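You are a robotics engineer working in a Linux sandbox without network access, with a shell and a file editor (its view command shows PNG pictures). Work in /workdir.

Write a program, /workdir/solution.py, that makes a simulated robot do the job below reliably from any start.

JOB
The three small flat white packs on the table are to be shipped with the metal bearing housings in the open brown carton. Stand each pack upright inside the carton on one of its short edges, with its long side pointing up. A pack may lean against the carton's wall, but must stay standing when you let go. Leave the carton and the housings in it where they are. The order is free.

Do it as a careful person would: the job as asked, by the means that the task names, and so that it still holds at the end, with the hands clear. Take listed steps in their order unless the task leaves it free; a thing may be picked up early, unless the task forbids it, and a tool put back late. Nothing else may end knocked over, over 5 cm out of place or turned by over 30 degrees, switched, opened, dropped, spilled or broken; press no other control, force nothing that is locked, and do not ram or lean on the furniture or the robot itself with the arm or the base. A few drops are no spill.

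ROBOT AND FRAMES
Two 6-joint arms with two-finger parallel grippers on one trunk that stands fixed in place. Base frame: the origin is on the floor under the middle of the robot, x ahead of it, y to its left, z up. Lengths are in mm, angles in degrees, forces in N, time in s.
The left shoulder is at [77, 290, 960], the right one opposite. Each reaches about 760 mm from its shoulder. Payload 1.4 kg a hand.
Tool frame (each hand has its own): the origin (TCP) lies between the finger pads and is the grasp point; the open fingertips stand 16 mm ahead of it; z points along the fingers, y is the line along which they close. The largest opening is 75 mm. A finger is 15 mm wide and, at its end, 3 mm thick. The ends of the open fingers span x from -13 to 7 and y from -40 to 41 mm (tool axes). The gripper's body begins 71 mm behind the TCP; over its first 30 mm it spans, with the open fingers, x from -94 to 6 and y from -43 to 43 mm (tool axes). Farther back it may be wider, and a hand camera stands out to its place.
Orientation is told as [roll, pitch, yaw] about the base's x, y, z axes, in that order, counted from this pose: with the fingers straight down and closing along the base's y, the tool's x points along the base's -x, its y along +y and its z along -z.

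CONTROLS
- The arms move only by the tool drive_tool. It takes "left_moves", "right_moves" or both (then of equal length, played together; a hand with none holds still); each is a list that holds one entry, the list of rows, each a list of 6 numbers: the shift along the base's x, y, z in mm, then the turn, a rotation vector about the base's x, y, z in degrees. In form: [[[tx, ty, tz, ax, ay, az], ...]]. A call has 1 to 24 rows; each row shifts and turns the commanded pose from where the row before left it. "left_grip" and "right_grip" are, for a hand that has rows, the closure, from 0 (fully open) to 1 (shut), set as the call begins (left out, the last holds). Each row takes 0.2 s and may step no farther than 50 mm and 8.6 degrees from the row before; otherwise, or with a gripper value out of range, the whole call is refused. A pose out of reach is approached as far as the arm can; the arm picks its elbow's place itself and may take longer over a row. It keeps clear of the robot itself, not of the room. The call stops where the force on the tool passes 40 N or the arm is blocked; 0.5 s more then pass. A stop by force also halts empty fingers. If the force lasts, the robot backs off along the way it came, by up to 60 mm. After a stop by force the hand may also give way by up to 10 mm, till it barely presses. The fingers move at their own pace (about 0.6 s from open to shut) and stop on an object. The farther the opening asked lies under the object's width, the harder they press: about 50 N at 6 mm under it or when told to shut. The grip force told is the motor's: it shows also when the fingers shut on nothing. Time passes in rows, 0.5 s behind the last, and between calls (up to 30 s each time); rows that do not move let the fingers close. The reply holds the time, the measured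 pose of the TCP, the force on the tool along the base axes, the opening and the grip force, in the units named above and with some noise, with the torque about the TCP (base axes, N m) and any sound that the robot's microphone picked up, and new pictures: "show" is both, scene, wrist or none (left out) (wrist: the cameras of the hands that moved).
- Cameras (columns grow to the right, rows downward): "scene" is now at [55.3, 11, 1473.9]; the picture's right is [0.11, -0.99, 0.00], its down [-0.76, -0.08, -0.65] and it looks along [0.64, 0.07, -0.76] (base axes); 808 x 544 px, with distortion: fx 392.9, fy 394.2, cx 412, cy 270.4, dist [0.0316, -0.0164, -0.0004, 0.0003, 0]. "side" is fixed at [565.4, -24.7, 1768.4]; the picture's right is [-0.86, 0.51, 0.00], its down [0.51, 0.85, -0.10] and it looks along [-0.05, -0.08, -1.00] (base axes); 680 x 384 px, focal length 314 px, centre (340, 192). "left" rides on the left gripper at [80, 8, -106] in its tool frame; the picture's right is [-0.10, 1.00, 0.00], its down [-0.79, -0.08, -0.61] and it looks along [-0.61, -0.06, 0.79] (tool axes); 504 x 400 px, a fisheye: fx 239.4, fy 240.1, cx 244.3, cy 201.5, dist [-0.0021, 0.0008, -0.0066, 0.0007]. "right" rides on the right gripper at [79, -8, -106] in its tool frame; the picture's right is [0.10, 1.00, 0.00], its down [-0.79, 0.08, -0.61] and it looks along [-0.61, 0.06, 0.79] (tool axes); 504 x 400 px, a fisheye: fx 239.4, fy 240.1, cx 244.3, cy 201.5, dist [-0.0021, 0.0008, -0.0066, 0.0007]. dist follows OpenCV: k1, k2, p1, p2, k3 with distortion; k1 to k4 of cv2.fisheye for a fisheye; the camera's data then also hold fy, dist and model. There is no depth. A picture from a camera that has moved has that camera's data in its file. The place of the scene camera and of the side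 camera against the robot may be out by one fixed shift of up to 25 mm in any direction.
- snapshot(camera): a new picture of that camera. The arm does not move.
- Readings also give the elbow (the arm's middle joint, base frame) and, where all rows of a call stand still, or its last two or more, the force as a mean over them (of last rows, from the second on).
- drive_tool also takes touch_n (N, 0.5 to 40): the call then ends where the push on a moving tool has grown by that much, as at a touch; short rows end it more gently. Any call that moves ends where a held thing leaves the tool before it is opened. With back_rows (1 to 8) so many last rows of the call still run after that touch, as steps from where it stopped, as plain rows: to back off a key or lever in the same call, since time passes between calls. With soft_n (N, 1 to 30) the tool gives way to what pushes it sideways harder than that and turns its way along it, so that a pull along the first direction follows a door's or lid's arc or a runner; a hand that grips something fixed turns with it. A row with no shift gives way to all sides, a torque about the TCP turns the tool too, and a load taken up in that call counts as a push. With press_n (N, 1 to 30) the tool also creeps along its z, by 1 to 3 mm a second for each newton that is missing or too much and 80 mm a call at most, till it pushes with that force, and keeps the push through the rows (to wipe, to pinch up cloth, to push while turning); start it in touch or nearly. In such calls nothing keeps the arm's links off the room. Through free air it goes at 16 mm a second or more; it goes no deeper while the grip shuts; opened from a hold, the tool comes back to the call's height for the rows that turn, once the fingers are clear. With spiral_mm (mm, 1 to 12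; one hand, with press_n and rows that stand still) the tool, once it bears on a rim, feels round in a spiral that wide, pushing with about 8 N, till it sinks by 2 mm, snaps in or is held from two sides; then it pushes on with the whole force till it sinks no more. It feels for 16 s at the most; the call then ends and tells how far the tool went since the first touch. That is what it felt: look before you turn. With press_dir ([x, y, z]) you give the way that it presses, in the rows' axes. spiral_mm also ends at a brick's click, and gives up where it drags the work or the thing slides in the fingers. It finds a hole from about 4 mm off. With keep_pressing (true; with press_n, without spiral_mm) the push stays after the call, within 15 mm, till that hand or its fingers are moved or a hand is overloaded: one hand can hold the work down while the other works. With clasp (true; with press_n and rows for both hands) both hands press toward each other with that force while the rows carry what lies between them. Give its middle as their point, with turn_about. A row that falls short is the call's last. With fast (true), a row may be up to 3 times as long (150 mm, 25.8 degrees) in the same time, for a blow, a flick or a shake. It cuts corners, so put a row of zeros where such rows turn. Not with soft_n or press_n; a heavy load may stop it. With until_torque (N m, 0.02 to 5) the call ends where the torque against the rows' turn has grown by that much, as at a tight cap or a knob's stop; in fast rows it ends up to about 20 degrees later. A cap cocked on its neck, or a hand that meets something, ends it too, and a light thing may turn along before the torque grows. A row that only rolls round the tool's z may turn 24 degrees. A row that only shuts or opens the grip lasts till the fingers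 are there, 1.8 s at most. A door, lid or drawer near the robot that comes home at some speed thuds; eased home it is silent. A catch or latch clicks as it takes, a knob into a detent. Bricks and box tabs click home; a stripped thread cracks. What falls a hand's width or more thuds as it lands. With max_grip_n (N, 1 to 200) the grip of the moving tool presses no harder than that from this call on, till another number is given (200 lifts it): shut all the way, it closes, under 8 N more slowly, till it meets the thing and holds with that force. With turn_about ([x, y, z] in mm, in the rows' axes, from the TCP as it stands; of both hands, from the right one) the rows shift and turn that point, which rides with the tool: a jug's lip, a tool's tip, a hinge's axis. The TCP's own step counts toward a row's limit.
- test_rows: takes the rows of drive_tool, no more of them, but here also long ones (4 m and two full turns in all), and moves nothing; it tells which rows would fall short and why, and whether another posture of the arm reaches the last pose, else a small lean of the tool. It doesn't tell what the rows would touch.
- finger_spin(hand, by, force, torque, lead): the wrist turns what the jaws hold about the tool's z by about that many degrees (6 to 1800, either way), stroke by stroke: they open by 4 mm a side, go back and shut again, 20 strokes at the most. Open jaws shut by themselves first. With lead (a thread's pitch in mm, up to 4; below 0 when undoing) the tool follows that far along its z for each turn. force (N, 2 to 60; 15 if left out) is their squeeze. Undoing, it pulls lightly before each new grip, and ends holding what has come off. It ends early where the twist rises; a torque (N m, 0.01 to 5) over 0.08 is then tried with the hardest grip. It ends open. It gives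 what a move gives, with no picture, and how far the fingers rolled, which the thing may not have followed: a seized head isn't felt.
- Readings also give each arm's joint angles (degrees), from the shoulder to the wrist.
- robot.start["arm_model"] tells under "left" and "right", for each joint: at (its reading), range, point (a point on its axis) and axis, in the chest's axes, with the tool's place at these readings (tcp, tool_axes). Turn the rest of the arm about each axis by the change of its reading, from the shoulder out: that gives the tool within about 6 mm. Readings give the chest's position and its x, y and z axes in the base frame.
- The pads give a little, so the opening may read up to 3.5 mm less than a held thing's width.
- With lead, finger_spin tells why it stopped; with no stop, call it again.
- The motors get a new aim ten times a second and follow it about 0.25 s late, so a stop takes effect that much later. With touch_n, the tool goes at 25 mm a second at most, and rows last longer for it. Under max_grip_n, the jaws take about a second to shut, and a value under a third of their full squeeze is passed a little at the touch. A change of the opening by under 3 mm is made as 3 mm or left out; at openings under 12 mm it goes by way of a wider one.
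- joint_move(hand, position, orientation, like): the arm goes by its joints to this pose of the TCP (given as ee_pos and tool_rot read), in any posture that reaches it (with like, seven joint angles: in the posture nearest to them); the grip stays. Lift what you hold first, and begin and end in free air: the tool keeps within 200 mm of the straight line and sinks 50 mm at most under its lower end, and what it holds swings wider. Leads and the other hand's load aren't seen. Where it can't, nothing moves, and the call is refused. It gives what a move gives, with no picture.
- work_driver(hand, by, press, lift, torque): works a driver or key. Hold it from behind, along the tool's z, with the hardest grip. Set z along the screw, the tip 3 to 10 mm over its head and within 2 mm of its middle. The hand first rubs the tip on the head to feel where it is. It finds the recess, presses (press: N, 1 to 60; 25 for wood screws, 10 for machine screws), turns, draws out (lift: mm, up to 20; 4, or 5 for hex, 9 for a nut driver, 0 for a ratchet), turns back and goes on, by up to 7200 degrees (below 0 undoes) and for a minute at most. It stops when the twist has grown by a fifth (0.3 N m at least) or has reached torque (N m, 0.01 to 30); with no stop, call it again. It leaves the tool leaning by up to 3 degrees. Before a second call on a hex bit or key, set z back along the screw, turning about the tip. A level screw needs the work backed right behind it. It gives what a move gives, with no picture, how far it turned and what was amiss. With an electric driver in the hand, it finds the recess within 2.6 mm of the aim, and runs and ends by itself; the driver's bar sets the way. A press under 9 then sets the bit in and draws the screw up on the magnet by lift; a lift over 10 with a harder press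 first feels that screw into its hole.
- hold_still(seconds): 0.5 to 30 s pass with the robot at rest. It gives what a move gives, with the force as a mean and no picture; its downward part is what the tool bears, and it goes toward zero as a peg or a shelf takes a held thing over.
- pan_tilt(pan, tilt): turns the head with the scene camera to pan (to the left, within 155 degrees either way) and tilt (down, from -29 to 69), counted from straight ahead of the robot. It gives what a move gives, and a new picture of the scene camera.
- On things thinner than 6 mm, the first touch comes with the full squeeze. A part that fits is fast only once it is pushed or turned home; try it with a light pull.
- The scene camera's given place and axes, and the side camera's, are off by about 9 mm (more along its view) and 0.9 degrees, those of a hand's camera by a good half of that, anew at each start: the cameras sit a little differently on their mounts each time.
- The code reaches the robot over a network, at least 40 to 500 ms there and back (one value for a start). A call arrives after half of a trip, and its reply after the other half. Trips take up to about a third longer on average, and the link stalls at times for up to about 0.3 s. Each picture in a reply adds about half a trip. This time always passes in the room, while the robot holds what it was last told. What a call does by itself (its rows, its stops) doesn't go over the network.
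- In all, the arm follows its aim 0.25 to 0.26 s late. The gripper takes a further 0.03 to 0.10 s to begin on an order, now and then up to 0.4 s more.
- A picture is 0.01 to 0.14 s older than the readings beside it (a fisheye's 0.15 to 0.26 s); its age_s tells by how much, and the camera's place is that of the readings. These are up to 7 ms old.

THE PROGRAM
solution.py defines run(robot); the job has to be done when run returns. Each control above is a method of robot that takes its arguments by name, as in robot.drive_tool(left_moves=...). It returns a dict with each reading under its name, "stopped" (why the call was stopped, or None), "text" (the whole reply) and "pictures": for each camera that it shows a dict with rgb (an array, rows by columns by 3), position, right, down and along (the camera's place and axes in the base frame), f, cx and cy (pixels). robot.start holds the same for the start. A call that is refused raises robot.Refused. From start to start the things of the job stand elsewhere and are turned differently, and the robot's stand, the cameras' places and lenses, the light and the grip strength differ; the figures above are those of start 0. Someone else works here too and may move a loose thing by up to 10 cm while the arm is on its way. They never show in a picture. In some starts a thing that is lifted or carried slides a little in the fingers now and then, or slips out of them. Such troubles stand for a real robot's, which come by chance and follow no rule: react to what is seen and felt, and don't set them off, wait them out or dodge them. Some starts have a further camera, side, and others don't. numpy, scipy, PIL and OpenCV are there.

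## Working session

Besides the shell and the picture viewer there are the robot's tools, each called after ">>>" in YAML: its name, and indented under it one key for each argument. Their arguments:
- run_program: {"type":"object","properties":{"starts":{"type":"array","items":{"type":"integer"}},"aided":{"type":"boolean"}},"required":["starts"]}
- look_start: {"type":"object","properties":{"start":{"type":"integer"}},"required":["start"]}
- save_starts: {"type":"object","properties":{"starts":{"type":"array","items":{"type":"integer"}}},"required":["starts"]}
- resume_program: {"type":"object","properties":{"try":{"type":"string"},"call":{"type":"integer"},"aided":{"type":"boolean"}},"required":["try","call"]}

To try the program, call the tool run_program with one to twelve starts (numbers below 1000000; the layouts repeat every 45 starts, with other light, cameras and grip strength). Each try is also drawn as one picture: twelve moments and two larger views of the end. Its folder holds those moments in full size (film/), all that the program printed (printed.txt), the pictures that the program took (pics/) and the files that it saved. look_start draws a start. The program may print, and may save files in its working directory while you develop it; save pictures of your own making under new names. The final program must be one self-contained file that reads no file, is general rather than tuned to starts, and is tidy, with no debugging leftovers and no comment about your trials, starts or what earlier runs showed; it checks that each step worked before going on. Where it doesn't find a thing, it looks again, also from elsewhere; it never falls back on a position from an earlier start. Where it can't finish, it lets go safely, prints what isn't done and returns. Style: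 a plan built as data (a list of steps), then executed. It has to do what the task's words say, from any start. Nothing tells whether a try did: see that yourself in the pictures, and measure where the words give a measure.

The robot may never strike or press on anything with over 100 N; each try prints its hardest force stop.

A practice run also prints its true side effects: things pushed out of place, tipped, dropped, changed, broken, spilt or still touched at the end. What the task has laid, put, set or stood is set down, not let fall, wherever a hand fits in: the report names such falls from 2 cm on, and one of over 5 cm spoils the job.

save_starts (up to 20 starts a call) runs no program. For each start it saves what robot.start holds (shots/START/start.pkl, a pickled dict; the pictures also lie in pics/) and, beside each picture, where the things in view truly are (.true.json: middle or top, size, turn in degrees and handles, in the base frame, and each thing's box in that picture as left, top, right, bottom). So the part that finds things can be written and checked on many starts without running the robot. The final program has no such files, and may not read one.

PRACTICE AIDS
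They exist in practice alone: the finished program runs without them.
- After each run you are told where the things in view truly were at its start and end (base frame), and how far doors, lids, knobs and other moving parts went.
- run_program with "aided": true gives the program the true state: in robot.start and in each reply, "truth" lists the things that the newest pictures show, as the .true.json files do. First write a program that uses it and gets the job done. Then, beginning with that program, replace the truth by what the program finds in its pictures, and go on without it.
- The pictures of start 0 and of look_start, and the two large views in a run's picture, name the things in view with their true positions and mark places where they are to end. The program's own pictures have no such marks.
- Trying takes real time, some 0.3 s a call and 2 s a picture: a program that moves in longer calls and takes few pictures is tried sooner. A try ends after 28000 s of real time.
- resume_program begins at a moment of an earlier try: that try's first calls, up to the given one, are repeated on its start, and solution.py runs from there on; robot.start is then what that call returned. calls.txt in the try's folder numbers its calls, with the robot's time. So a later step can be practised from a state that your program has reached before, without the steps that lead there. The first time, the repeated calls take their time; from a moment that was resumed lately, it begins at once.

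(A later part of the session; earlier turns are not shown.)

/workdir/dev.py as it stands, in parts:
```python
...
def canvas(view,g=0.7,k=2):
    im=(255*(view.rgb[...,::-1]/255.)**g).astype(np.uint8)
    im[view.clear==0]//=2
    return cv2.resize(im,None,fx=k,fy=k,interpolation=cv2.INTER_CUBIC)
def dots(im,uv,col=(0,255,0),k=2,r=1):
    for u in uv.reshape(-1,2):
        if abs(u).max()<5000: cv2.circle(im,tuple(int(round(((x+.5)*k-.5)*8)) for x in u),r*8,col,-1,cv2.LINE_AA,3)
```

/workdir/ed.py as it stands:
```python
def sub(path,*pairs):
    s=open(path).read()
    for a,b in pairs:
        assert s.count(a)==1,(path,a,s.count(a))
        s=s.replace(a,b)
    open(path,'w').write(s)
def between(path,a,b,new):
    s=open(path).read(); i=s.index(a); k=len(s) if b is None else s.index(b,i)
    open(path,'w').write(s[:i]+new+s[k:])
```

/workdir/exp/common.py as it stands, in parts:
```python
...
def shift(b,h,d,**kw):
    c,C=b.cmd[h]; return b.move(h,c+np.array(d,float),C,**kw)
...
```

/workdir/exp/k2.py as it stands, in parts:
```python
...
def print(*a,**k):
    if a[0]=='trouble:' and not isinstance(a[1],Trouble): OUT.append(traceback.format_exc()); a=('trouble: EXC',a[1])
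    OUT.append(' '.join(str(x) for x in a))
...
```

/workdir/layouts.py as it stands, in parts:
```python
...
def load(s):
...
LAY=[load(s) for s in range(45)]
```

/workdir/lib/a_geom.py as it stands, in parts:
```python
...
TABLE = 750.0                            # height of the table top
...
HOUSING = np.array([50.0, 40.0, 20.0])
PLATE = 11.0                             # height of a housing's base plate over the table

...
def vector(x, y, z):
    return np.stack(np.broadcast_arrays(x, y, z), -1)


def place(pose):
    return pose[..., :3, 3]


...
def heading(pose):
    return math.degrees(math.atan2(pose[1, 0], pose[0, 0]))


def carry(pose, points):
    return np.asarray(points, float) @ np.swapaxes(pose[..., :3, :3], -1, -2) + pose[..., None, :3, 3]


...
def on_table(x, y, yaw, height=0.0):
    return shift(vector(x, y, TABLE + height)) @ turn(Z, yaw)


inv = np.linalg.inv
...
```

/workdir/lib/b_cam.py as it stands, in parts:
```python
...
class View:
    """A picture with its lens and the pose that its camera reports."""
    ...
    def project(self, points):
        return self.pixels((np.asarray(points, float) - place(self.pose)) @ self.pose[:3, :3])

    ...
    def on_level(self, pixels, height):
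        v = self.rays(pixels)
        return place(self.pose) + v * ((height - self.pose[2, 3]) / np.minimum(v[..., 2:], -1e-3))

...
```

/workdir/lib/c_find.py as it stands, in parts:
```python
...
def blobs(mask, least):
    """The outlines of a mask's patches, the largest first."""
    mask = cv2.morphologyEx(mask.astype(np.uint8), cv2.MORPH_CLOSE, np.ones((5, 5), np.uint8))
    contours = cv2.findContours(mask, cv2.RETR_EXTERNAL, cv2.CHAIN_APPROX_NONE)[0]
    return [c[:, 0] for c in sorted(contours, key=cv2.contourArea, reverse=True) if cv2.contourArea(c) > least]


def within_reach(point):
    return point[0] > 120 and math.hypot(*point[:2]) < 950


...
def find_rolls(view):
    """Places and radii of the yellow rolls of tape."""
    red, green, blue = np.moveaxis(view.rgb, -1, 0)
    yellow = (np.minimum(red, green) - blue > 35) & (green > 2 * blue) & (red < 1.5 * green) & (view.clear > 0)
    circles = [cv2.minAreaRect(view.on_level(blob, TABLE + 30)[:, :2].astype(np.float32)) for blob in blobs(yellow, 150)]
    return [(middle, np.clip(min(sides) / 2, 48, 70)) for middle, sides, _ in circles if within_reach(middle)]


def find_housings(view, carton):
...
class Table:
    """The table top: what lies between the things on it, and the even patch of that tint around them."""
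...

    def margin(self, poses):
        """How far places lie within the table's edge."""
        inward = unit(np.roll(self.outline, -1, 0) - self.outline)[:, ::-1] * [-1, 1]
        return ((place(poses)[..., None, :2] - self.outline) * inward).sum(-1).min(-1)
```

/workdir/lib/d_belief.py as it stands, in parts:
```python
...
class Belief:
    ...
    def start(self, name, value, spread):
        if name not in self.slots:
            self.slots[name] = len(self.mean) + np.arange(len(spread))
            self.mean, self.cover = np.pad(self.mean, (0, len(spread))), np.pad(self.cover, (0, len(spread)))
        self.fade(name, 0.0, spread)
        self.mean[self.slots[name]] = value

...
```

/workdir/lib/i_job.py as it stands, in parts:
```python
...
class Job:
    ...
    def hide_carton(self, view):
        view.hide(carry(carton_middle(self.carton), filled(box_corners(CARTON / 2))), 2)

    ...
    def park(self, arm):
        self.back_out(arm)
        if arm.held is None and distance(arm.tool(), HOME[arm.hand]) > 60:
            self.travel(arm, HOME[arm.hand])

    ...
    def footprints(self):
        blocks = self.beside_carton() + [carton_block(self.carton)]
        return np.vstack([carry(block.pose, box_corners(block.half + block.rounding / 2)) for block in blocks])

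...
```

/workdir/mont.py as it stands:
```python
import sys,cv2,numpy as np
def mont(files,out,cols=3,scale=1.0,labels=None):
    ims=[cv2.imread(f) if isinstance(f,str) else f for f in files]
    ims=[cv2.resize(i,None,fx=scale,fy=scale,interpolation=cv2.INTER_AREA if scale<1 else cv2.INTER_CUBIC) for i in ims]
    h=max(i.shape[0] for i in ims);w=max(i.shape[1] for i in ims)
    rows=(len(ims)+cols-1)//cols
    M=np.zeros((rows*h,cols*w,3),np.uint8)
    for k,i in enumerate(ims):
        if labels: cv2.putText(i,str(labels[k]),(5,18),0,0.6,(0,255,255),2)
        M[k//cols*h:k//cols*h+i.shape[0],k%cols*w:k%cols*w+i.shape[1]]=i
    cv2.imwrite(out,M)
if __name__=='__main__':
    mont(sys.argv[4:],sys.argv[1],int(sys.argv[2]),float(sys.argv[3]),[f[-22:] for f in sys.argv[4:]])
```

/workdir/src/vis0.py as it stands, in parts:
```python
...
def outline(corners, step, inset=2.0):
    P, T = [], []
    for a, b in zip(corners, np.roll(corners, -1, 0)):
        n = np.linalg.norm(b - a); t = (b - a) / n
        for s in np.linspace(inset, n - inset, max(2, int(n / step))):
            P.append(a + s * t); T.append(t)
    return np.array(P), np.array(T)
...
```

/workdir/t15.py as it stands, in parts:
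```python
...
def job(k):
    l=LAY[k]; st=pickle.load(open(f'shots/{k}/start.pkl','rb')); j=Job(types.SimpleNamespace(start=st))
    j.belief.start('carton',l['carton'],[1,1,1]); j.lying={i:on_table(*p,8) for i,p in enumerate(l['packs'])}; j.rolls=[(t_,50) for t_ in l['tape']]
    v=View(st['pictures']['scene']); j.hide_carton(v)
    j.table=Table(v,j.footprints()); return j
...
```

```bash
cd /workdir; cat lib/j_run.py exp/k2.py
```

```text
# ----------------------------------------------------------------------------- the plan

Step = collections.namedtuple("Step", "what action arguments")
HANDOVER, NO_WAY = 22.0, 100.0           # costs
IN_HAND = PACKS                          # the number of a pack that is held while the plan is made
ROUNDS = 14


def grip_step(job, arm, number):
    return Step(f"grip the pack with the {arm.hand} hand", job.grip, (arm, number))


def handover_steps(job, giver, taker, number):
    return [Step(f"lay the pack down for the {taker.hand} hand", job.lay_down, (giver, taker, number)),
            grip_step(job, taker, number)]


def check_step(job, slot):
    return Step("check that the pack stands", job.check, (slot,))


def routes(job, number, gone):
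    """For each hand, what it costs to get a pack well into it once the packs `gone` are away, and the steps."""
    if number == IN_HAND:
        arm = job.loaded()
        found = {hand: (HANDOVER, handover_steps(job, arm, taker, number)) for hand, taker in job.arms.items()}
        if swing_of(arm.held) < 0 or plan_pivot(arm, job.carton, arm.held, -20, job.beside_carton(), job.table):
            found[arm.hand] = (0.0, [])
        return found
    found, pack, blocks = {hand: [] for hand in SIDE}, job.lying[number], job.blocks(number, *gone)
    for hand, arm in job.arms.items():
        grip, steps = plan_grip(arm, pack, blocks), [grip_step(job, arm, number)]
        cost = grip.cost if grip else NO_WAY
        drag = cost > 9 and plan_drag(arm, job.pressers(arm), pack, blocks, job.table)
        if drag and drag.cost < cost:
            cost, grip, steps = drag.cost, drag.grip, [Step("draw the pack nearer", job.drag, (arm, number))] + steps
        for taker in job.arms.values():
            if taker is arm and grip and grip.tilt >= LEAST_TILT:
                found[hand].append((cost, steps))
            else:
                found[taker.hand].append((cost + HANDOVER * (taker is not arm),
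                                          steps + handover_steps(job, arm, taker, number)))
    return {hand: min(ways, key=lambda way: way[0]) for hand, ways in found.items()}


def open_slots(job):
    """The places at which either hand can still stand a pack; tight ones cost more."""
    left, right = (vars(find_slots(arm, job.carton)) for arm in job.arms.values())
    slots = Choices(**{name: np.concatenate([left[name], right[name]]) for name in left})
    slots.cost = slots.cost + (20 - slot_gap(slots, job.housings)) ** 2 + 2 * (slots.wall % 2 == 0)
    return slots[slots_fit(job.arms, job.carton, slots, job.standing_poses()).all(0)]


def plan_looking(job):
    survey = Step("survey the table", job.survey, ())
    orient = [Step(f"orient the {hand} arm", job.orient, (arm,)) for hand, arm in job.arms.items() if not arm.oriented]
    return [survey, *orient, *([survey] if orient else []), Step("look for hidden packs", job.search_table, ())]


def plan_packing(job):
    """The steps that stand the packs which are left, in the order and at the places that are easiest."""
    first = (IN_HAND,) if job.loaded() else ()
    if not first and not job.lying:
        return [check_step(job, slot) for slot in job.standing]
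    route = functools.cache(lambda number, gone: routes(job, number, gone))
    orders = {order: [route(number, frozenset(order[:n])) for n, number in enumerate(order)]
              for order in (first + rest for rest in itertools.permutations(job.lying))}
    slots = open_slots(job)
    order, slots = assign(slots, slots_fit(job.arms, job.carton, slots, standing_pose(job.carton, slots)),
                          {order: [[way[hand][0] for hand in SIDE] for way in ways] for order, ways in orders.items()})
    if not order:
        raise Trouble("there is no place left in the carton that a hand can reach")
    plan = []
    for way, slot in zip(orders[order], slots):
        arm = job.arms[slot.hand]
        plan += [Step("confirm that the next place is free", job.confirm_slot, (slot,)), *way[slot.hand][1],
                 Step("turn the pack upright", job.pivot, (arm, slot_swing(slot))),
                 Step("stand the pack in the carton", job.lower, (arm, slot)), check_step(job, slot)]
    return plan + [check_step(job, slot) for slot in job.standing + slots[:-1]]


def plan_closing(job):
    """Lays down a pack that is still held, and takes both hands clear."""
    arm = job.loaded()
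    plan = [Step("back out", job.back_out, (arm,)), Step("lay the pack down", job.lay_down, (arm, arm, IN_HAND))]
    return (plan if arm else []) + [Step(f"park the {hand} arm", job.park, (arm,)) for hand, arm in job.arms.items()]


def execute(plan):
    for step in plan:
        print(step.what)
        step.action(*step.arguments)


def attempt(job, *planners):
    """Makes and executes the plans in turn, and tells whether all their steps have worked."""
    try:
        for planner in planners:
            execute(planner(job))
    except (Trouble, ValueError, IndexError, cv2.error) as trouble:
        print("trouble:", trouble)
        return False
    return True


def run(robot):
    job = Job(robot)
    for _ in range(ROUNDS):
        if attempt(job, plan_looking, plan_packing) and job.upright() >= PACKS:
            break
    for _ in range(3):
        if attempt(job, plan_closing):
            break
    if job.upright() < PACKS:
        print(f"not done: {PACKS - job.upright()} of the {PACKS} packs could not be seen standing upright in the carton")


import pickle,sys,traceback,builtins
np.set_printoptions(precision=1,suppress=True,linewidth=200)
LOG=[]; OUT=[]; JOB=[]
def print(*a,**k):
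    if a[0]=='trouble:' and not isinstance(a[1],Trouble): OUT.append(traceback.format_exc()); a=('trouble: EXC',a[1])
    OUT.append(' '.join(str(x) for x in a))
class Spy:
    def __init__(s,robot): s.r=robot; s.start=robot.start; s.shot=None; s.t=0; s.n=0; s.truth={}
    def __getattr__(s,n):
        f=getattr(s.r,n)
        if n=='Refused': return f
        def g(**k):
            r=f(**k); s.n+=1; s.t=r.get('time_s',s.t)
            if r.get('pictures'):
                s.shot=r
                for t in r.get('truth') or []:
                    if t['name']=='open carton': s.truth['c']=t
            if n in ('drive_tool','joint_move'):
                odd=[l for l in r['text'].split('\n') if not l.startswith(('left_','right_','time_s','chest','head pan')) and 'allow a turn' not in l and l.strip()]
                odd=[l for l in odd if 'so far' not in l]
                if odd:
                    h='left' if 'left_moves' in k or k.get('hand')=='left' else 'right'; print('    TEXT',s.n,' | '.join(odd)[:120],r[h+'_ee_pos'],r[h+'_tool_rot'],r[h+'_contact_force'])
            return r
        return g
def true_carton(robot):
    c=robot.truth['c']; Ct=on_table(*c['centre'][:2],c['yaw'])
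    return Ct@turn(Z,180) if abs((heading(JOB[0].carton)-c['yaw']+180)%360-180)>90 else Ct
def truth_text(robot,pose):
    ps=[t for t in (robot.shot.get('truth') or []) if t['name']=='blister pack']
    e=place(inv(JOB[0].carton)@pose); s=f" est(c) {e}"
    if not ps or 'c' not in robot.truth: return s
    p=min(ps,key=lambda t:np.linalg.norm(np.array(t['centre'])-place(pose))); t=place(inv(true_carton(robot))@shift(p['centre']))
    return s+f" true-est {t-e} tilt {p['tilt']}"
def wrap(name,after):
    f=globals()[name]
    def g(*a,**k):
        r=f(*a,**k); after(r,*a); return r
    globals()[name]=g
def entry(eye,tag):
    j=JOB[0]; B=j.belief
    e=dict(tag=tag,pic=eye.robot.shot['pictures'][getattr(eye,'hand','scene')],truth=eye.robot.shot.get('truth'),cam=eye.camera(),carton=j.carton if 'carton' in B.slots else None,standing=[inv(j.carton)@p for p in j.standing_poses()],step=STEP[0])
    if hasattr(eye,'hand'): e.update(tool=eye.tool(),opening=eye.opening,mount=eye.mount(),held=eye.held,hand=eye.hand)
    if LOG and LOG[-1]['pic'] is e['pic']: e['tag']=LOG[-1]['tag']+' '+tag if tag not in LOG[-1]['tag'] else LOG[-1]['tag']; LOG[-1]={**LOG[-1],**e}
    else: LOG.append(e)
    return LOG[-1]
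def a_carton(r,eye,view,*a):
    entry(eye,'c'); s=f"  [{len(LOG)-1}] carton {r:.2f} {a or ''} {eye.belief.of('carton')}"
    if getattr(eye,'held',None) is not None: s+=f" swing {swing_of(eye.held):.1f} pinch {place(inv(eye.held)@PAD)}"+truth_text(eye.robot,eye.tool()@eye.held)
    print(s)
def a_pack(r,arm,view,*a):
    e=entry(arm,'p'); e['pack']=pack_pose(arm.belief); print(f"  [{len(LOG)-1}] pack {r:.2f} {arm.belief.of('pack')}"+truth_text(arm.robot,e['pack']))
HELD=[]
def a_held(r,arm,view,*a):
    entry(arm,'h'); HELD.append(f"{SC[0]:.2f}")
SC=[0]
wrap('search',lambda r,*a:SC.__setitem__(0,r[1]))
wrap('see_standing',lambda r,view,carton,slot:print(f"  standing {SC[0]:.2f}",np.array(r or 0),truth_text(JOB[0].head.robot,standing_pose(carton,slot))))
wrap('see_carton',a_carton); wrap('see_pack',a_pack); wrap('see_held',a_held)
_sh=Job.sight_held
def sight_held(s,arm):
    b=swing_of(arm.held); HELD.clear(); r=_sh(s,arm); OUT[-1]+=f" (was {b:.0f}; {' '.join(HELD)})"; return r
Job.sight_held=sight_held
wrap('see_fingertips',lambda r,arm:print('  tips',r,arm.belief.of(arm.errors[3])))
wrap('find_housings',lambda r,*a:print('  housings',[tuple(int(v) for v in x) for x in r]))
def short(r): return r and ' '.join(f"{k}={round(float(v),1) if isinstance(v,(int,float,np.number)) else '('+short(v)+')' if isinstance(v,types.SimpleNamespace) else place(v) if np.ndim(v)==2 else getattr(v,'hand',v)}" for k,v in vars(r).items() if k!='grip')
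for nm in ('plan_pivot','plan_handover','plan_drag','plan_push'): wrap(nm,lambda r,*a,nm=nm:STEP[0]!='plan' and print('  ',nm,short(r)))
_settle=Arm.settle
def settle(s,pose,*a,**k):
    n=s.robot.n; r=_settle(s,pose,*a,**k); fn=sys._getframe(1).f_code.co_name
    if fn in ('lower','push_upright') or r>6: print(f"    {fn} #{s.robot.n} n{s.robot.n-n} off {step_between(pose,s.tool())[:3]} F {s.force} w {s.opening}")
    return r
Arm.settle=settle
STEP=['']
def execute(plan):
    for step in plan:
        STEP[0]=step.action.__name__
        if STEP[0] not in ('confirm_slot','park','search_table'): print(f"#{JOB[0].head.robot.n} t{JOB[0].head.robot.t}",step.what,*[short(a) if hasattr(a,'cost') else getattr(a,'hand',a) for a in step.arguments])
        step.action(*step.arguments)
    STEP[0]='plan'
_init=Job.__init__
def init(s,robot): JOB.append(s); _init(s,robot)
Job.__init__=init
_run=run
def run(robot):
    spy=Spy(robot)
    try: _run(spy)
    except Exception: print(traceback.format_exc()); print('trouble: CRASH')
    finally:
        if 'truth' in robot.start:
            spy.pan_tilt(pan=0,tilt=52); seen={}
            for l in LOG[-8:]+[dict(truth=spy.shot.get('truth'))]:
                for t in l['truth'] or []:
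                    if t['name']=='blister pack' and l.get('held') is None: seen[tuple(t['centre'])]=t
            print('done',[f"{place(inv(true_carton(spy))@shift(c)).round()} {t['tilt']}" for c,t in seen.items() if abs(place(inv(true_carton(spy))@shift(c))[1])<72 and abs(place(inv(true_carton(spy))@shift(c))[0])<112])
        pickle.dump(LOG[:55],open('log.pkl','wb')); open('log.txt','w').write('\n'.join(OUT)+'\n')
        builtins.print('\n'.join(l[:130] for l in OUT if l.lower().startswith(('trouble','not done','done'))))
```

```bash
cd /workdir; cat t15.py; cat t41.py; cat t39.py; ls shots/23 shots/23/pics; cat layouts.py | head -40; cat dev.py | head -60
```

```text
from dev import *
from layouts import LAY
import time
def job(k):
    l=LAY[k]; st=pickle.load(open(f'shots/{k}/start.pkl','rb')); j=Job(types.SimpleNamespace(start=st))
    j.belief.start('carton',l['carton'],[1,1,1]); j.lying={i:on_table(*p,8) for i,p in enumerate(l['packs'])}; j.rolls=[(t_,50) for t_ in l['tape']]
    v=View(st['pictures']['scene']); j.hide_carton(v)
    j.table=Table(v,j.footprints()); return j
def go(j,arm,a,b,held):
    arm.held=held; arm.opening=75 if held is None else 50; arm.read=a
    try: w=plan_travel(arm,b,j.blocks()+[TABLE_BLOCK],j.table); return '.'*(len(w)-1)
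    except Trouble: return '!!!'
    finally: arm.held=None
if __name__=='__main__':
  for k in map(int,sys.argv[1:]):
    j=job(k); t=time.time()
    try: P=plan_packing(j)
    except Trouble as e: print(k,e); continue
    s=f'{k} {time.time()-t:.0f}s '; t=time.time()
    for st in P:
      try:
        n=st.action.__name__; a=st.arguments
        if n=='drag':
            d=plan_drag(a[0],j.pressers(a[0]),j.lying[a[1]],j.blocks(a[1]),j.table); s+=f' D{d.arm.hand[0]}{np.linalg.norm(d.move):.0f}'+'s'*int(d.press.spot>0); j.lying[a[1]]=shift(d.move)@j.lying[a[1]]
        if n=='grip':
            g=plan_grip(a[0],j.lying[a[1]],j.blocks(a[1])); w=grip_way(j.lying[a[1]],g); s+=' '+go(j,a[0],HOME[a[0].hand],w[0],None)+f'G{a[0].hand[0]}{g.tilt}'; b=90-g.tilt; del j.lying[a[1]]; at=shift(30*Z)@w[-1]
        if n=='lay_down':
            h=plan_handover(a[0],min(90-b,48),a[1],j.blocks(),j.table); s+=f' H{place(h.pack)[:2]}'; j.lying[a[2]]=h.pack
        if n=='pivot':
            pv=plan_pivot(a[0],j.carton,held_at(b),a[1]-4,j.beside_carton(),j.table); w=pivot_way(j.carton,held_at(b),a[1]-4,pv); s+=' '+go(j,a[0],at,w[0],held_at(b))+f'P{round(pv.cost)}'; at=w[-1]; b=a[1]-2
        if n=='lower': s+=' '+go(j,a[0],at,slot_way(a[0],j.carton,a[1],held_at(b))[0],held_at(b))+f'L{a[1].cost:.0f}'+(f'r{a[1].rest}' if a[1].rest>3 else '')+(f'd{a[1].drop}' if a[1].drop else '')+(f't{a[1].tip}' if abs(a[1].tip)>12 else '')+' |'
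      except AttributeError as e: s+=f' NO-{n}'; break
    print(s,f'{time.time()-t:.0f}s',flush=True)
from t15 import *
ims=[]
for k in range(45):
    j=job(k); st=pickle.load(open(f'shots/{k}/start.pkl','rb')); v=View(st['pictures']['scene'])
    C=j.carton; g=vector(*np.mgrid[1050:100:-6,650:-750:-6],TABLE); px=v.project(g)
    im=np.dstack([sample(v.rgb[...,c],px) for c in (2,1,0)]); im=(255*(im/255)**.8).astype(np.uint8).copy()
    o=j.table.outline; cv2.polylines(im,[np.round(np.c_[650-o[:,1],1050-o[:,0]]/6).astype(np.int32)],True,(0,255,0),1)
    ims.append(im); r=cv2.minAreaRect(o); print(k,np.sort(r[1]).round(),end=' ')
mont(ims,'v/a.png',8,0.8,range(45))
from t15 import *
ims=[]
for k in map(int,sys.argv[1:]):
    j=job(k); im=np.full((450,300,3),255,np.uint8)
    P=lambda p:np.round(np.c_[450-p[:,1],850-p[:,0]]/2.4+[20,0]).astype(np.int32)
    im=np.full((330,480,3),255,np.uint8)
    cv2.polylines(im,[P(j.table.outline)],True,(0,160,0),1)
    cv2.polylines(im,[P(carry(j.carton,box_corners(CARTON/2)[[0,2,6,4]]))],True,(0,80,160),2)
    for m,r in j.rolls: cv2.circle(im,tuple(P(np.array([m]))[0]),int(r/2.4),(0,200,200),2)
    s=f'{k}:'
    for n,p in j.lying.items():
        cv2.polylines(im,[P(carry(p,box_corners(PACK/2)[[0,2,6,4]]))],True,(0,0,0),1); cv2.putText(im,str(n),tuple(P(place(p)[None])[0]+[-4,4]),0,.4,(0,0,255))
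        R=routes(j,n,frozenset(set(j.lying)-{n})); s+=f" [{n}] "+' '.join(f"{h[0]}{c:.0f}/{len(st)}" for h,(c,st) in R.items())+f' m{j.table.margin(p):.0f}'
    print(s); ims.append(im)
mont(ims,'v/a.png',3,1,sys.argv[1:])
shots/23:
pics
start.pkl

shots/23/pics:
000_left.json
000_left.png
000_left.true.json
000_right.json
000_right.png
000_right.true.json
000_scene.json
000_scene.png
000_scene.true.json
000_side.json
000_side.png
000_side.true.json
import pickle,json,glob,os,numpy as np
def load(s):
    th={}
    for k in (s,s+45,s+90):
      for f in glob.glob(f'/workdir/shots/{k}/pics/*.true.json'):
        for t in json.load(open(f))['things']:
            th[(t['name'],tuple(t.get('centre',t.get('top'))))]=t
    T=list(th.values())
    c=[t for t in T if t['name']=='housing carton'][0]
    return dict(carton=(c['top'][0],c['top'][1],c['yaw']),packs=[(t['centre'][0],t['centre'][1],t['yaw']) for t in T if t['name']=='blister pack'],tape=[t['centre'][:2] for t in T if t['name'].startswith('roll')])
LAY=[load(s) for s in range(45)]
import glob,pickle,sys
for f in sorted(glob.glob('/workdir/lib/[a-j]_*.py')): exec(open(f).read())
from mont import mont
np.set_printoptions(precision=1,suppress=True,linewidth=200)
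def read_pose(r,h):
    P=shift(r[h+'_ee_pos']); P[:3,:3]=Rotation.from_euler('xyz',r[h+'_tool_rot'],degrees=True).as_matrix(); return P@DOWN
def canvas(view,g=0.7,k=2):
    im=(255*(view.rgb[...,::-1]/255.)**g).astype(np.uint8)
    im[view.clear==0]//=2
    return cv2.resize(im,None,fx=k,fy=k,interpolation=cv2.INTER_CUBIC)
def dots(im,uv,col=(0,255,0),k=2,r=1):
    for u in uv.reshape(-1,2):
        if abs(u).max()<5000: cv2.circle(im,tuple(int(round(((x+.5)*k-.5)*8)) for x in u),r*8,col,-1,cv2.LINE_AA,3)
```

View /workdir/start0/pics/000_scene.png

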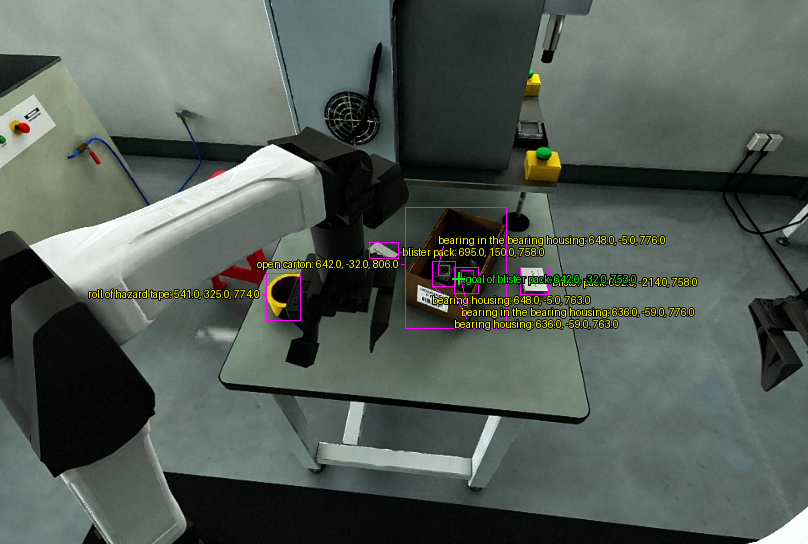

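```bash
cd /workdir; OMP_NUM_THREADS=1 python t41.py
```

```text
0 [580. 681.] 1 [398. 680.] 2 [374. 688.] 3 [653. 691.] 4 [556. 636.] 5 [615. 683.] 6 [590. 620.] 7 [620. 699.] 8 [490. 717.] 9 [635. 700.] 10 [441. 715.] 11 [402. 705.] 12 [593. 619.] 13 [571. 627.] 14 [395. 695.] 15 [585. 673.] 16 [584. 659.] 17 [681. 707.] 18 [400. 707.] 19 [620. 630.] 20 [402. 630.] 21 [610. 670.] 22 [609. 620.] 23 [286. 625.] 24 [605. 686.] 25 [615. 706.] 26 [595. 663.] 27 [575. 616.] 28 [625. 701.] 29 [610. 625.] 30 [625. 700.] 31 [266. 642.] 32 [595. 690.] 33 [377. 686.] 34 [640. 699.] 35 [635. 710.] 36 [334. 648.] 37 [615. 690.] 38 [608. 641.] 39 [590. 654.] 40 [452. 690.] 41 [595. 711.] 42 [565. 655.] 43 [512. 610.] 44 [626. 700.] 
```

View /workdir/shots/23/pics/000_scene.png

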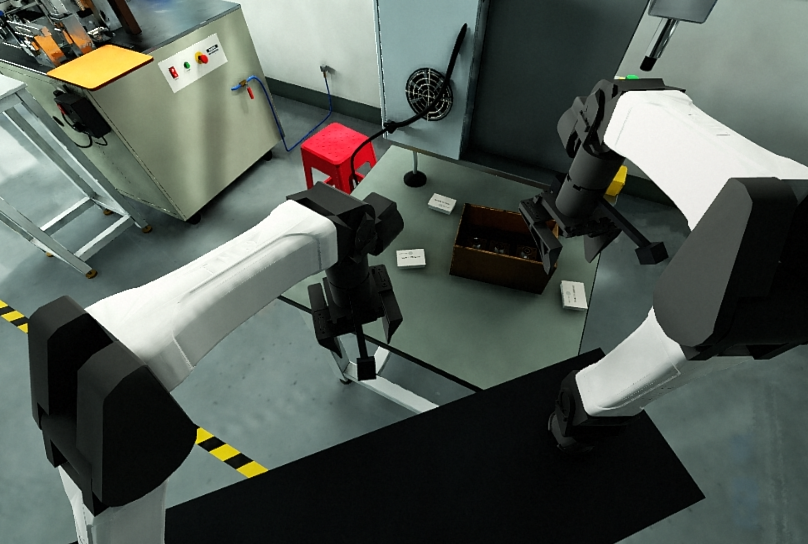

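```bash
cd /workdir; cp -r lib lib_v4; cat > /tmp/e1.py <<'EOF'
from ed import *
sub('lib/c_find.py',
("""    return [(middle, np.clip(min(sides) / 2, 48, 70)) for middle, sides, _ in circles if within_reach(middle)]
""","""    return [(middle, np.clip(min(sides) / 2, 48, 70)) for middle, sides, _ in circles
            if within_reach(middle) and min(sides) > 50]
"""),
("""    def margin(self, poses):
        \"\"\"How far places lie within the table's edge.\"\"\"""",
"""    def front(self):
        \"\"\"The frame at the middle of the table's front edge, with x across the table, or None if it is unclear.\"\"\"
        sides = np.roll(self.outline, -1, 0) - self.outline
        yaws = np.degrees(np.arctan2(sides[:, 1], sides[:, 0]))
        agreeing = (abs((yaws[:, None] - yaws + 45) % 90 - 45) < 4) * np.linalg.norm(sides, axis=1)
        if agreeing.sum(1).max() < 800:
            return None
        frames = on_table(0, 0, (yaws[agreeing[agreeing.sum(1).argmax()].argmax()] + 45) % 90 + np.array([-135, -45, 45]))
        corners = carry(inv(frames), vector(*self.outline.T, TABLE))
        low, high = corners.min(1), corners.max(1)
        i = np.argmax(high[:, 1] - low[:, 1] + 60 * frames[:, 0, 0])
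        return frames[i] @ shift([low[i, 0], (low[i, 1] + high[i, 1]) / 2, 0])

    def margin(self, poses):
        \"\"\"How far places lie within the table's edge.\"\"\""""))
EOF
python /tmp/e1.py
cat > t44.py <<'EOF'
from t15 import *
ims=[]
for k in range(45):
    j=job(k); st=pickle.load(open(f'shots/{k}/start.pkl','rb')); v=View(st['pictures']['scene'])
    rolls=find_rolls(v)
    F=j.table.front(); im=canvas(v,0.7,1)
    s=f'{k}:'
    if F is not None:
        dots(im,v.project(carry(F,vector(475,np.linspace(-260,260,40),140))),(0,0,255),1,3)
        dots(im,v.project(carry(F,vector(0,np.linspace(-360,360,40),0))),(0,255,0),1,3)
        s+=f'{heading(F):.0f}/{carry(inv(F),j.footprints())[:,0].max():.0f}'
    s+=f' r{len(rolls)}/{len(LAY[k]["tape"])}'
    print(s,end='  ')
    ims.append(im[40:480,130:700])
mont(ims,'v/a.png',8,0.33,range(45))
EOF
OMP_NUM_THREADS=1 python t44.py
```

```text
0:1/409 r1/1  1:1/399 r1/1  2:0/375 r1/1  3:68/649 r1/1  4:-88/556 r1/0  5:0/307 r1/1  6:0/363 r1/1  7:0/429 r0/1  8:-90/551 r0/0  9:0/373 r1/1  10:0/441 r1/1  11:-0/402 r0/1  12:0/342 r0/1  13:2/365 r1/1  14:-0/395 r1/1  15:0/322 r1/1  16:-1/415 r1/1  17:-0/288 r1/1  18: r1/1  19:0/335 r1/1  20:5/410 r1/1  21:0/399 r0/1  22:4/342 r1/1  23: r0/0  24:-3/390 r0/1  25:0/369 r1/1  26:0/419 r0/1  27:0/356 r1/1  28:0/359 r1/0  29:0/329 r1/1  30:0/442 r1/1  31:-3/266 r1/1  32:0/303 r0/1  33:-1/355 r1/1  34:1/314 r0/1  35:0/410 r0/1  36: r1/1  37:0/414 r1/1  38:-1/448 r0/1  39:0/362 r1/1  40:0/452 r1/1  41:0/311 r1/1  42:0/259 r0/1  43:-89/512 r1/0  44:0/385 r1/1  
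```

View /workdir/v/a.png

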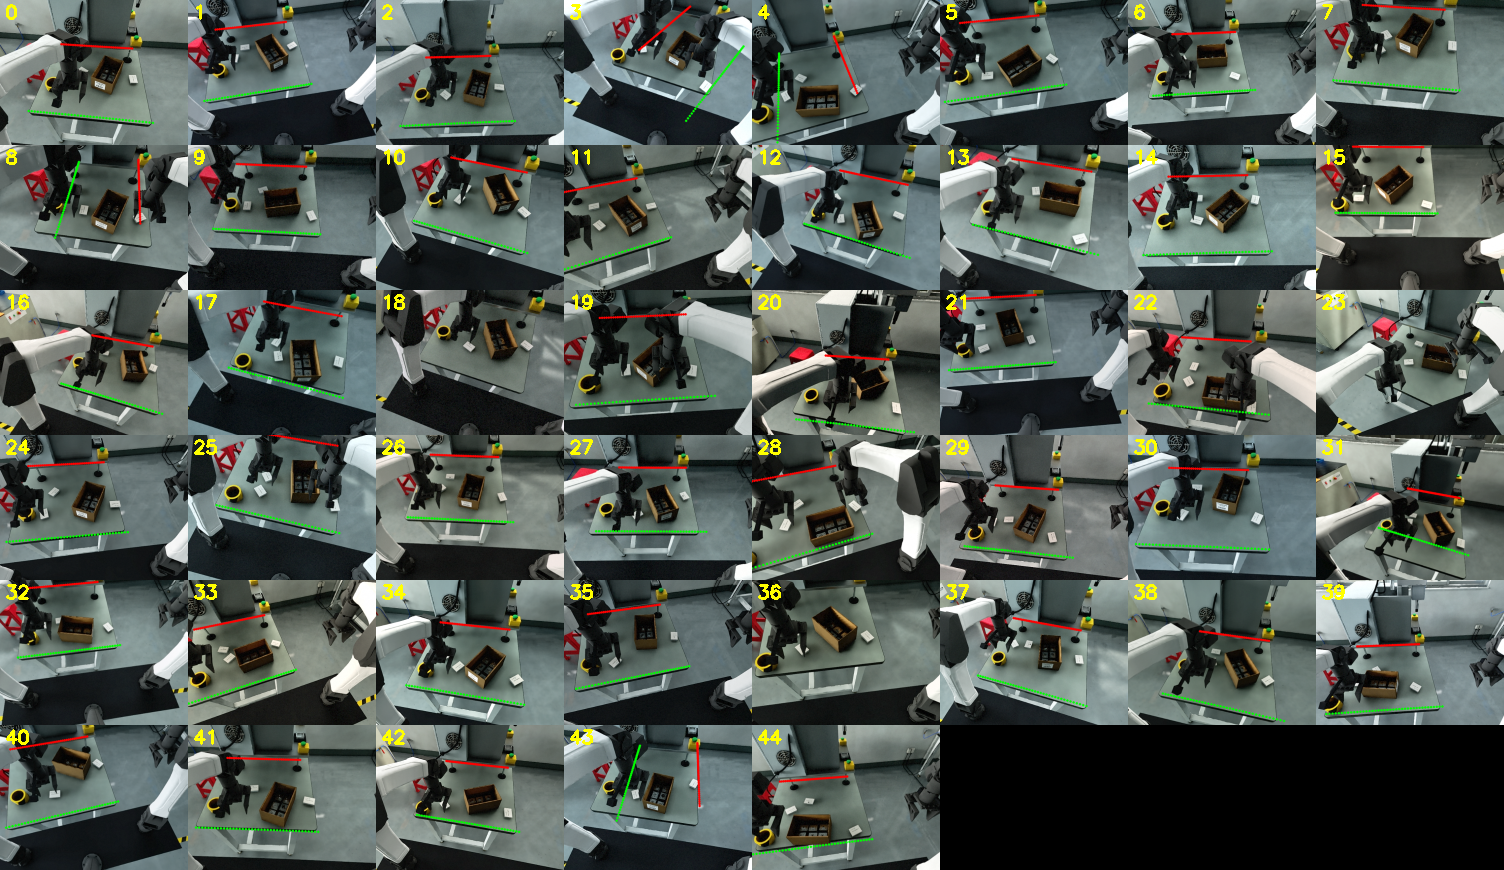

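```bash
cd /workdir; cat > t45.py <<'EOF'
from t15 import *
def rolls_raw(view):
    red, green, blue = np.moveaxis(view.rgb, -1, 0)
    yellow = (np.minimum(red, green) - blue > 35) & (green > 2 * blue) & (red < 1.5 * green) & (view.clear > 0)
    circles = [cv2.minAreaRect(view.on_level(blob, TABLE + 30)[:, :2].astype(np.float32)) for blob in blobs(yellow, 150)]
    return [(np.array(m), np.sort(s)) for m,s,_ in circles if within_reach(m)]
for k in range(45):
    j=job(k); st=pickle.load(open(f'shots/{k}/start.pkl','rb')); v=View(st['pictures']['scene']); j.hide_carton(v)
    print(k,' '.join(f"{'T' if any(np.linalg.norm(m-t)<70 for t in LAY[k]['tape']) else 'x'+str(m.round())}{s.round()}" for m,s in rolls_raw(v)),end=' | ')
P=pickle.load(open('runs/025_start113/park.pkl','rb')); print(); print(len(P[0]),P[1:],type(P[0]))
for p in P[0]:
    v=View(p); print([(m.round(),s.round()) for m,s in rolls_raw(v)])
EOF
OMP_NUM_THREADS=1 python t45.py
```

```text
0 T[ 60. 122.] | 1 T[ 92. 108.] | 2 T[ 94. 112.] | 3 T[ 97. 124.] | 4 x[369. 392.][91. 99.] | 5 T[ 68. 100.] | 6 T[ 72. 119.] | 7 T[ 30. 110.] | 8  | 9 T[101. 102.] | 10 T[ 85. 111.] | 11  | 12  | 13 T[ 63. 115.] | 14 T[ 92. 117.] | 15 T[111. 117.] | 16 T[ 72. 128.] | 17 T[103. 104.] | 18 T[100. 106.] | 19 T[ 86. 108.] | 20 T[101. 101.] | 21 T[46. 88.] | 22 T[104. 105.] | 23 x[198. 208.][24. 51.] x[242. 251.][23. 52.] x[281. 290.][23. 36.] | 24 T[36. 66.] T[27. 64.] | 25 T[103. 104.] | 26  | 27 T[100. 104.] | 28 x[308. 442.][100. 118.] | 29 T[100. 103.] | 30 T[ 99. 124.] | 31 T[ 99. 105.] | 32 T[21. 80.] | 33 T[102. 108.] | 34  | 35 T[ 42. 110.] | 36 T[ 84. 115.] | 37 T[102. 107.] | 38 T[37. 92.] | 39 T[50. 88.] | 40 T[ 97. 102.] | 41 T[ 74. 116.] | 42  | 43 x[445. 428.][ 77. 108.] | 44 T[ 99. 126.] | 
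2 (array([[   0.6,   -0.8,    0. ,  476.1],
       [   0.8,    0.6,    0. , -414. ],
       [   0. ,    0. ,    1. ,  750. ],
       [   0. ,    0. ,    0. ,    1. ]]), {0: array([[  -0.9,   -0.5,    0. ,  321.5],
       [   0.5,   -0.9,    0. , -526.5],
       [   0. ,    0. ,    1. ,  758. ],
       [   0. ,    0. ,    0. ,    1. ]]), 1: array([[   0.3,   -1. ,    0. ,  557.6],
       [   1. ,    0.3,    0. , -203.9],
       [   0. ,    0. ,    1. ,  758. ],
       [   0. ,    0. ,    0. ,    1. ]]), 2: array([[   0.7,   -0.7,    0. ,  716.6],
       [   0.7,    0.7,    0. , -358.7],
       [   0. ,    0. ,    1. ,  758. ],
       [   0. ,    0. ,    0. ,    1. ]])}, [((714.5316162109375, -93.154052734375), np.float64(51.159217834472656)), ((246.19354248046875, 239.31924438476562), np.float64(48.0)), ((290.9959411621094, 282.61358642578125), np.float64(48.0)), ((335.1709899902344, 325.3744812011719), np.float64(48.0)), ((379.4853820800781, 368.1381530761719), np.float64(48.0)), ((424.281982421875, 411.8870849609375), np.float64(48.0)), ((467.040771484375, 452.864013671875), np.float64(48.0)), ((207.2751007080078, 200.98374938964844), np.float64(48.0))]) <class 'list'>
[(array([726., -93.]), array([104., 119.])), (array([251., 242.]), array([23., 52.])), (array([296., 286.]), array([23., 49.])), (array([341., 329.]), array([23., 51.])), (array([386., 373.]), array([23., 50.])), (array([431., 417.]), array([23., 52.])), (array([474., 458.]), array([23., 47.])), (array([212., 204.]), array([17., 42.]))]
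[(array([730., -94.]), array([103., 117.]))]
```

```bash
cd /workdir; cat > /tmp/e2.py <<'EOF'
from ed import *
sub('lib/c_find.py',
("within_reach(middle) and min(sides) > 50]","within_reach(middle) and max(sides) > 70]"))
between('lib/c_find.py',"    def front(self):","    def margin(self, poses):",'''    def press_face(self, things):
        """The foot of the press's front, with x pointing into the press; None if the table's edges are unclear."""
        sides = np.roll(self.outline, -1, 0) - self.outline
        yaws = np.degrees(np.arctan2(sides[:, 1], sides[:, 0]))
        agreeing = (abs((yaws[:, None] - yaws + 45) % 90 - 45) < 4) * np.linalg.norm(sides, axis=1)
        best, faces = agreeing[agreeing.sum(1).argmax()], []
        for yaw in yaws[best.argmax()] % 90 + np.array([-90, 0]):
            corners = carry(inv(on_table(0, 0, yaw)), vector(*self.outline.T, TABLE))
            face = on_table(0, 0, yaw) @ shift((corners[:, 0].min() + PRESS_BACK) * X)
            if best.sum() > 800 and carry(inv(face), things)[:, 0].max() < 0:
                faces.append((np.ptp(corners[:, 1]) - 2 * abs(yaw), face))
        return max(faces, key=lambda f: f[0], default=(0, None))[1]

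''')
sub('lib/a_geom.py',("PLATE = 11.0 ","PRESS_BACK, PRESS_UP = 475.0, 130.0      # the press overhangs the table so far from its front edge, and so high\nPLATE = 11.0 "))
EOF
python /tmp/e2.py
cat > t44.py <<'EOF'
from t15 import *
for k in range(45):
    j=job(k); F=j.table.press_face(j.footprints())
    print(f'{k}:'+('-' if F is None else f'{heading(F):.0f}/{carry(inv(F),j.footprints())[:,0].max():.0f}'),end='  ')
P=pickle.load(open('runs/025_start113/park.pkl','rb')); ims=[]
for p in P[0]:
    v=View(p); j.belief.start('carton',[*place(P[1])[:2],heading(P[1])],[1,1,1]); j.lying=P[2]; j.hide_carton(v); j.rolls=find_rolls(v); j.table=Table(v,j.footprints()); F=j.table.press_face(j.footprints())
    im=canvas(v,0.7,1); print(len(j.rolls),heading(F),carry(inv(F),j.footprints())[:,0].max())
    dots(im,v.project(carry(F,vector(0,np.linspace(-660,660,140),130))),(0,0,255),1,2); dots(im,v.project(vector(*j.table.outline.T,TABLE)),(0,255,0),1,2)
    ims.append(im)
mont(ims,'v/a.png',2,0.8,range(2))
EOF
OMP_NUM_THREADS=1 python t44.py
```

```text
0:1/-66  1:1/-76  2:0/-100  3:-22/-5  4:2/-81  5:0/-168  6:0/-112  7:0/-46  8:0/-85  9:0/-102  10:0/-34  11:-0/-73  12:0/-133  13:2/-110  14:-0/-80  15:0/-153  16:-1/-60  17:-0/-187  18:-  19:-  20:5/-65  21:0/-76  22:4/-133  23:-  24:-3/-85  25:0/-106  26:0/-56  27:0/-119  28:0/-116  29:0/-146  30:0/-33  31:-3/-209  32:0/-172  33:-1/-120  34:1/-161  35:0/-65  36:-  37:0/-61  38:-1/-27  39:0/-113  40:0/-23  41:0/-164  42:0/-216  43:1/-90  44:0/-90  1 -44.5692138671875 -11.162666378431709
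1 -44.1319580078125 -12.386345727223897
```

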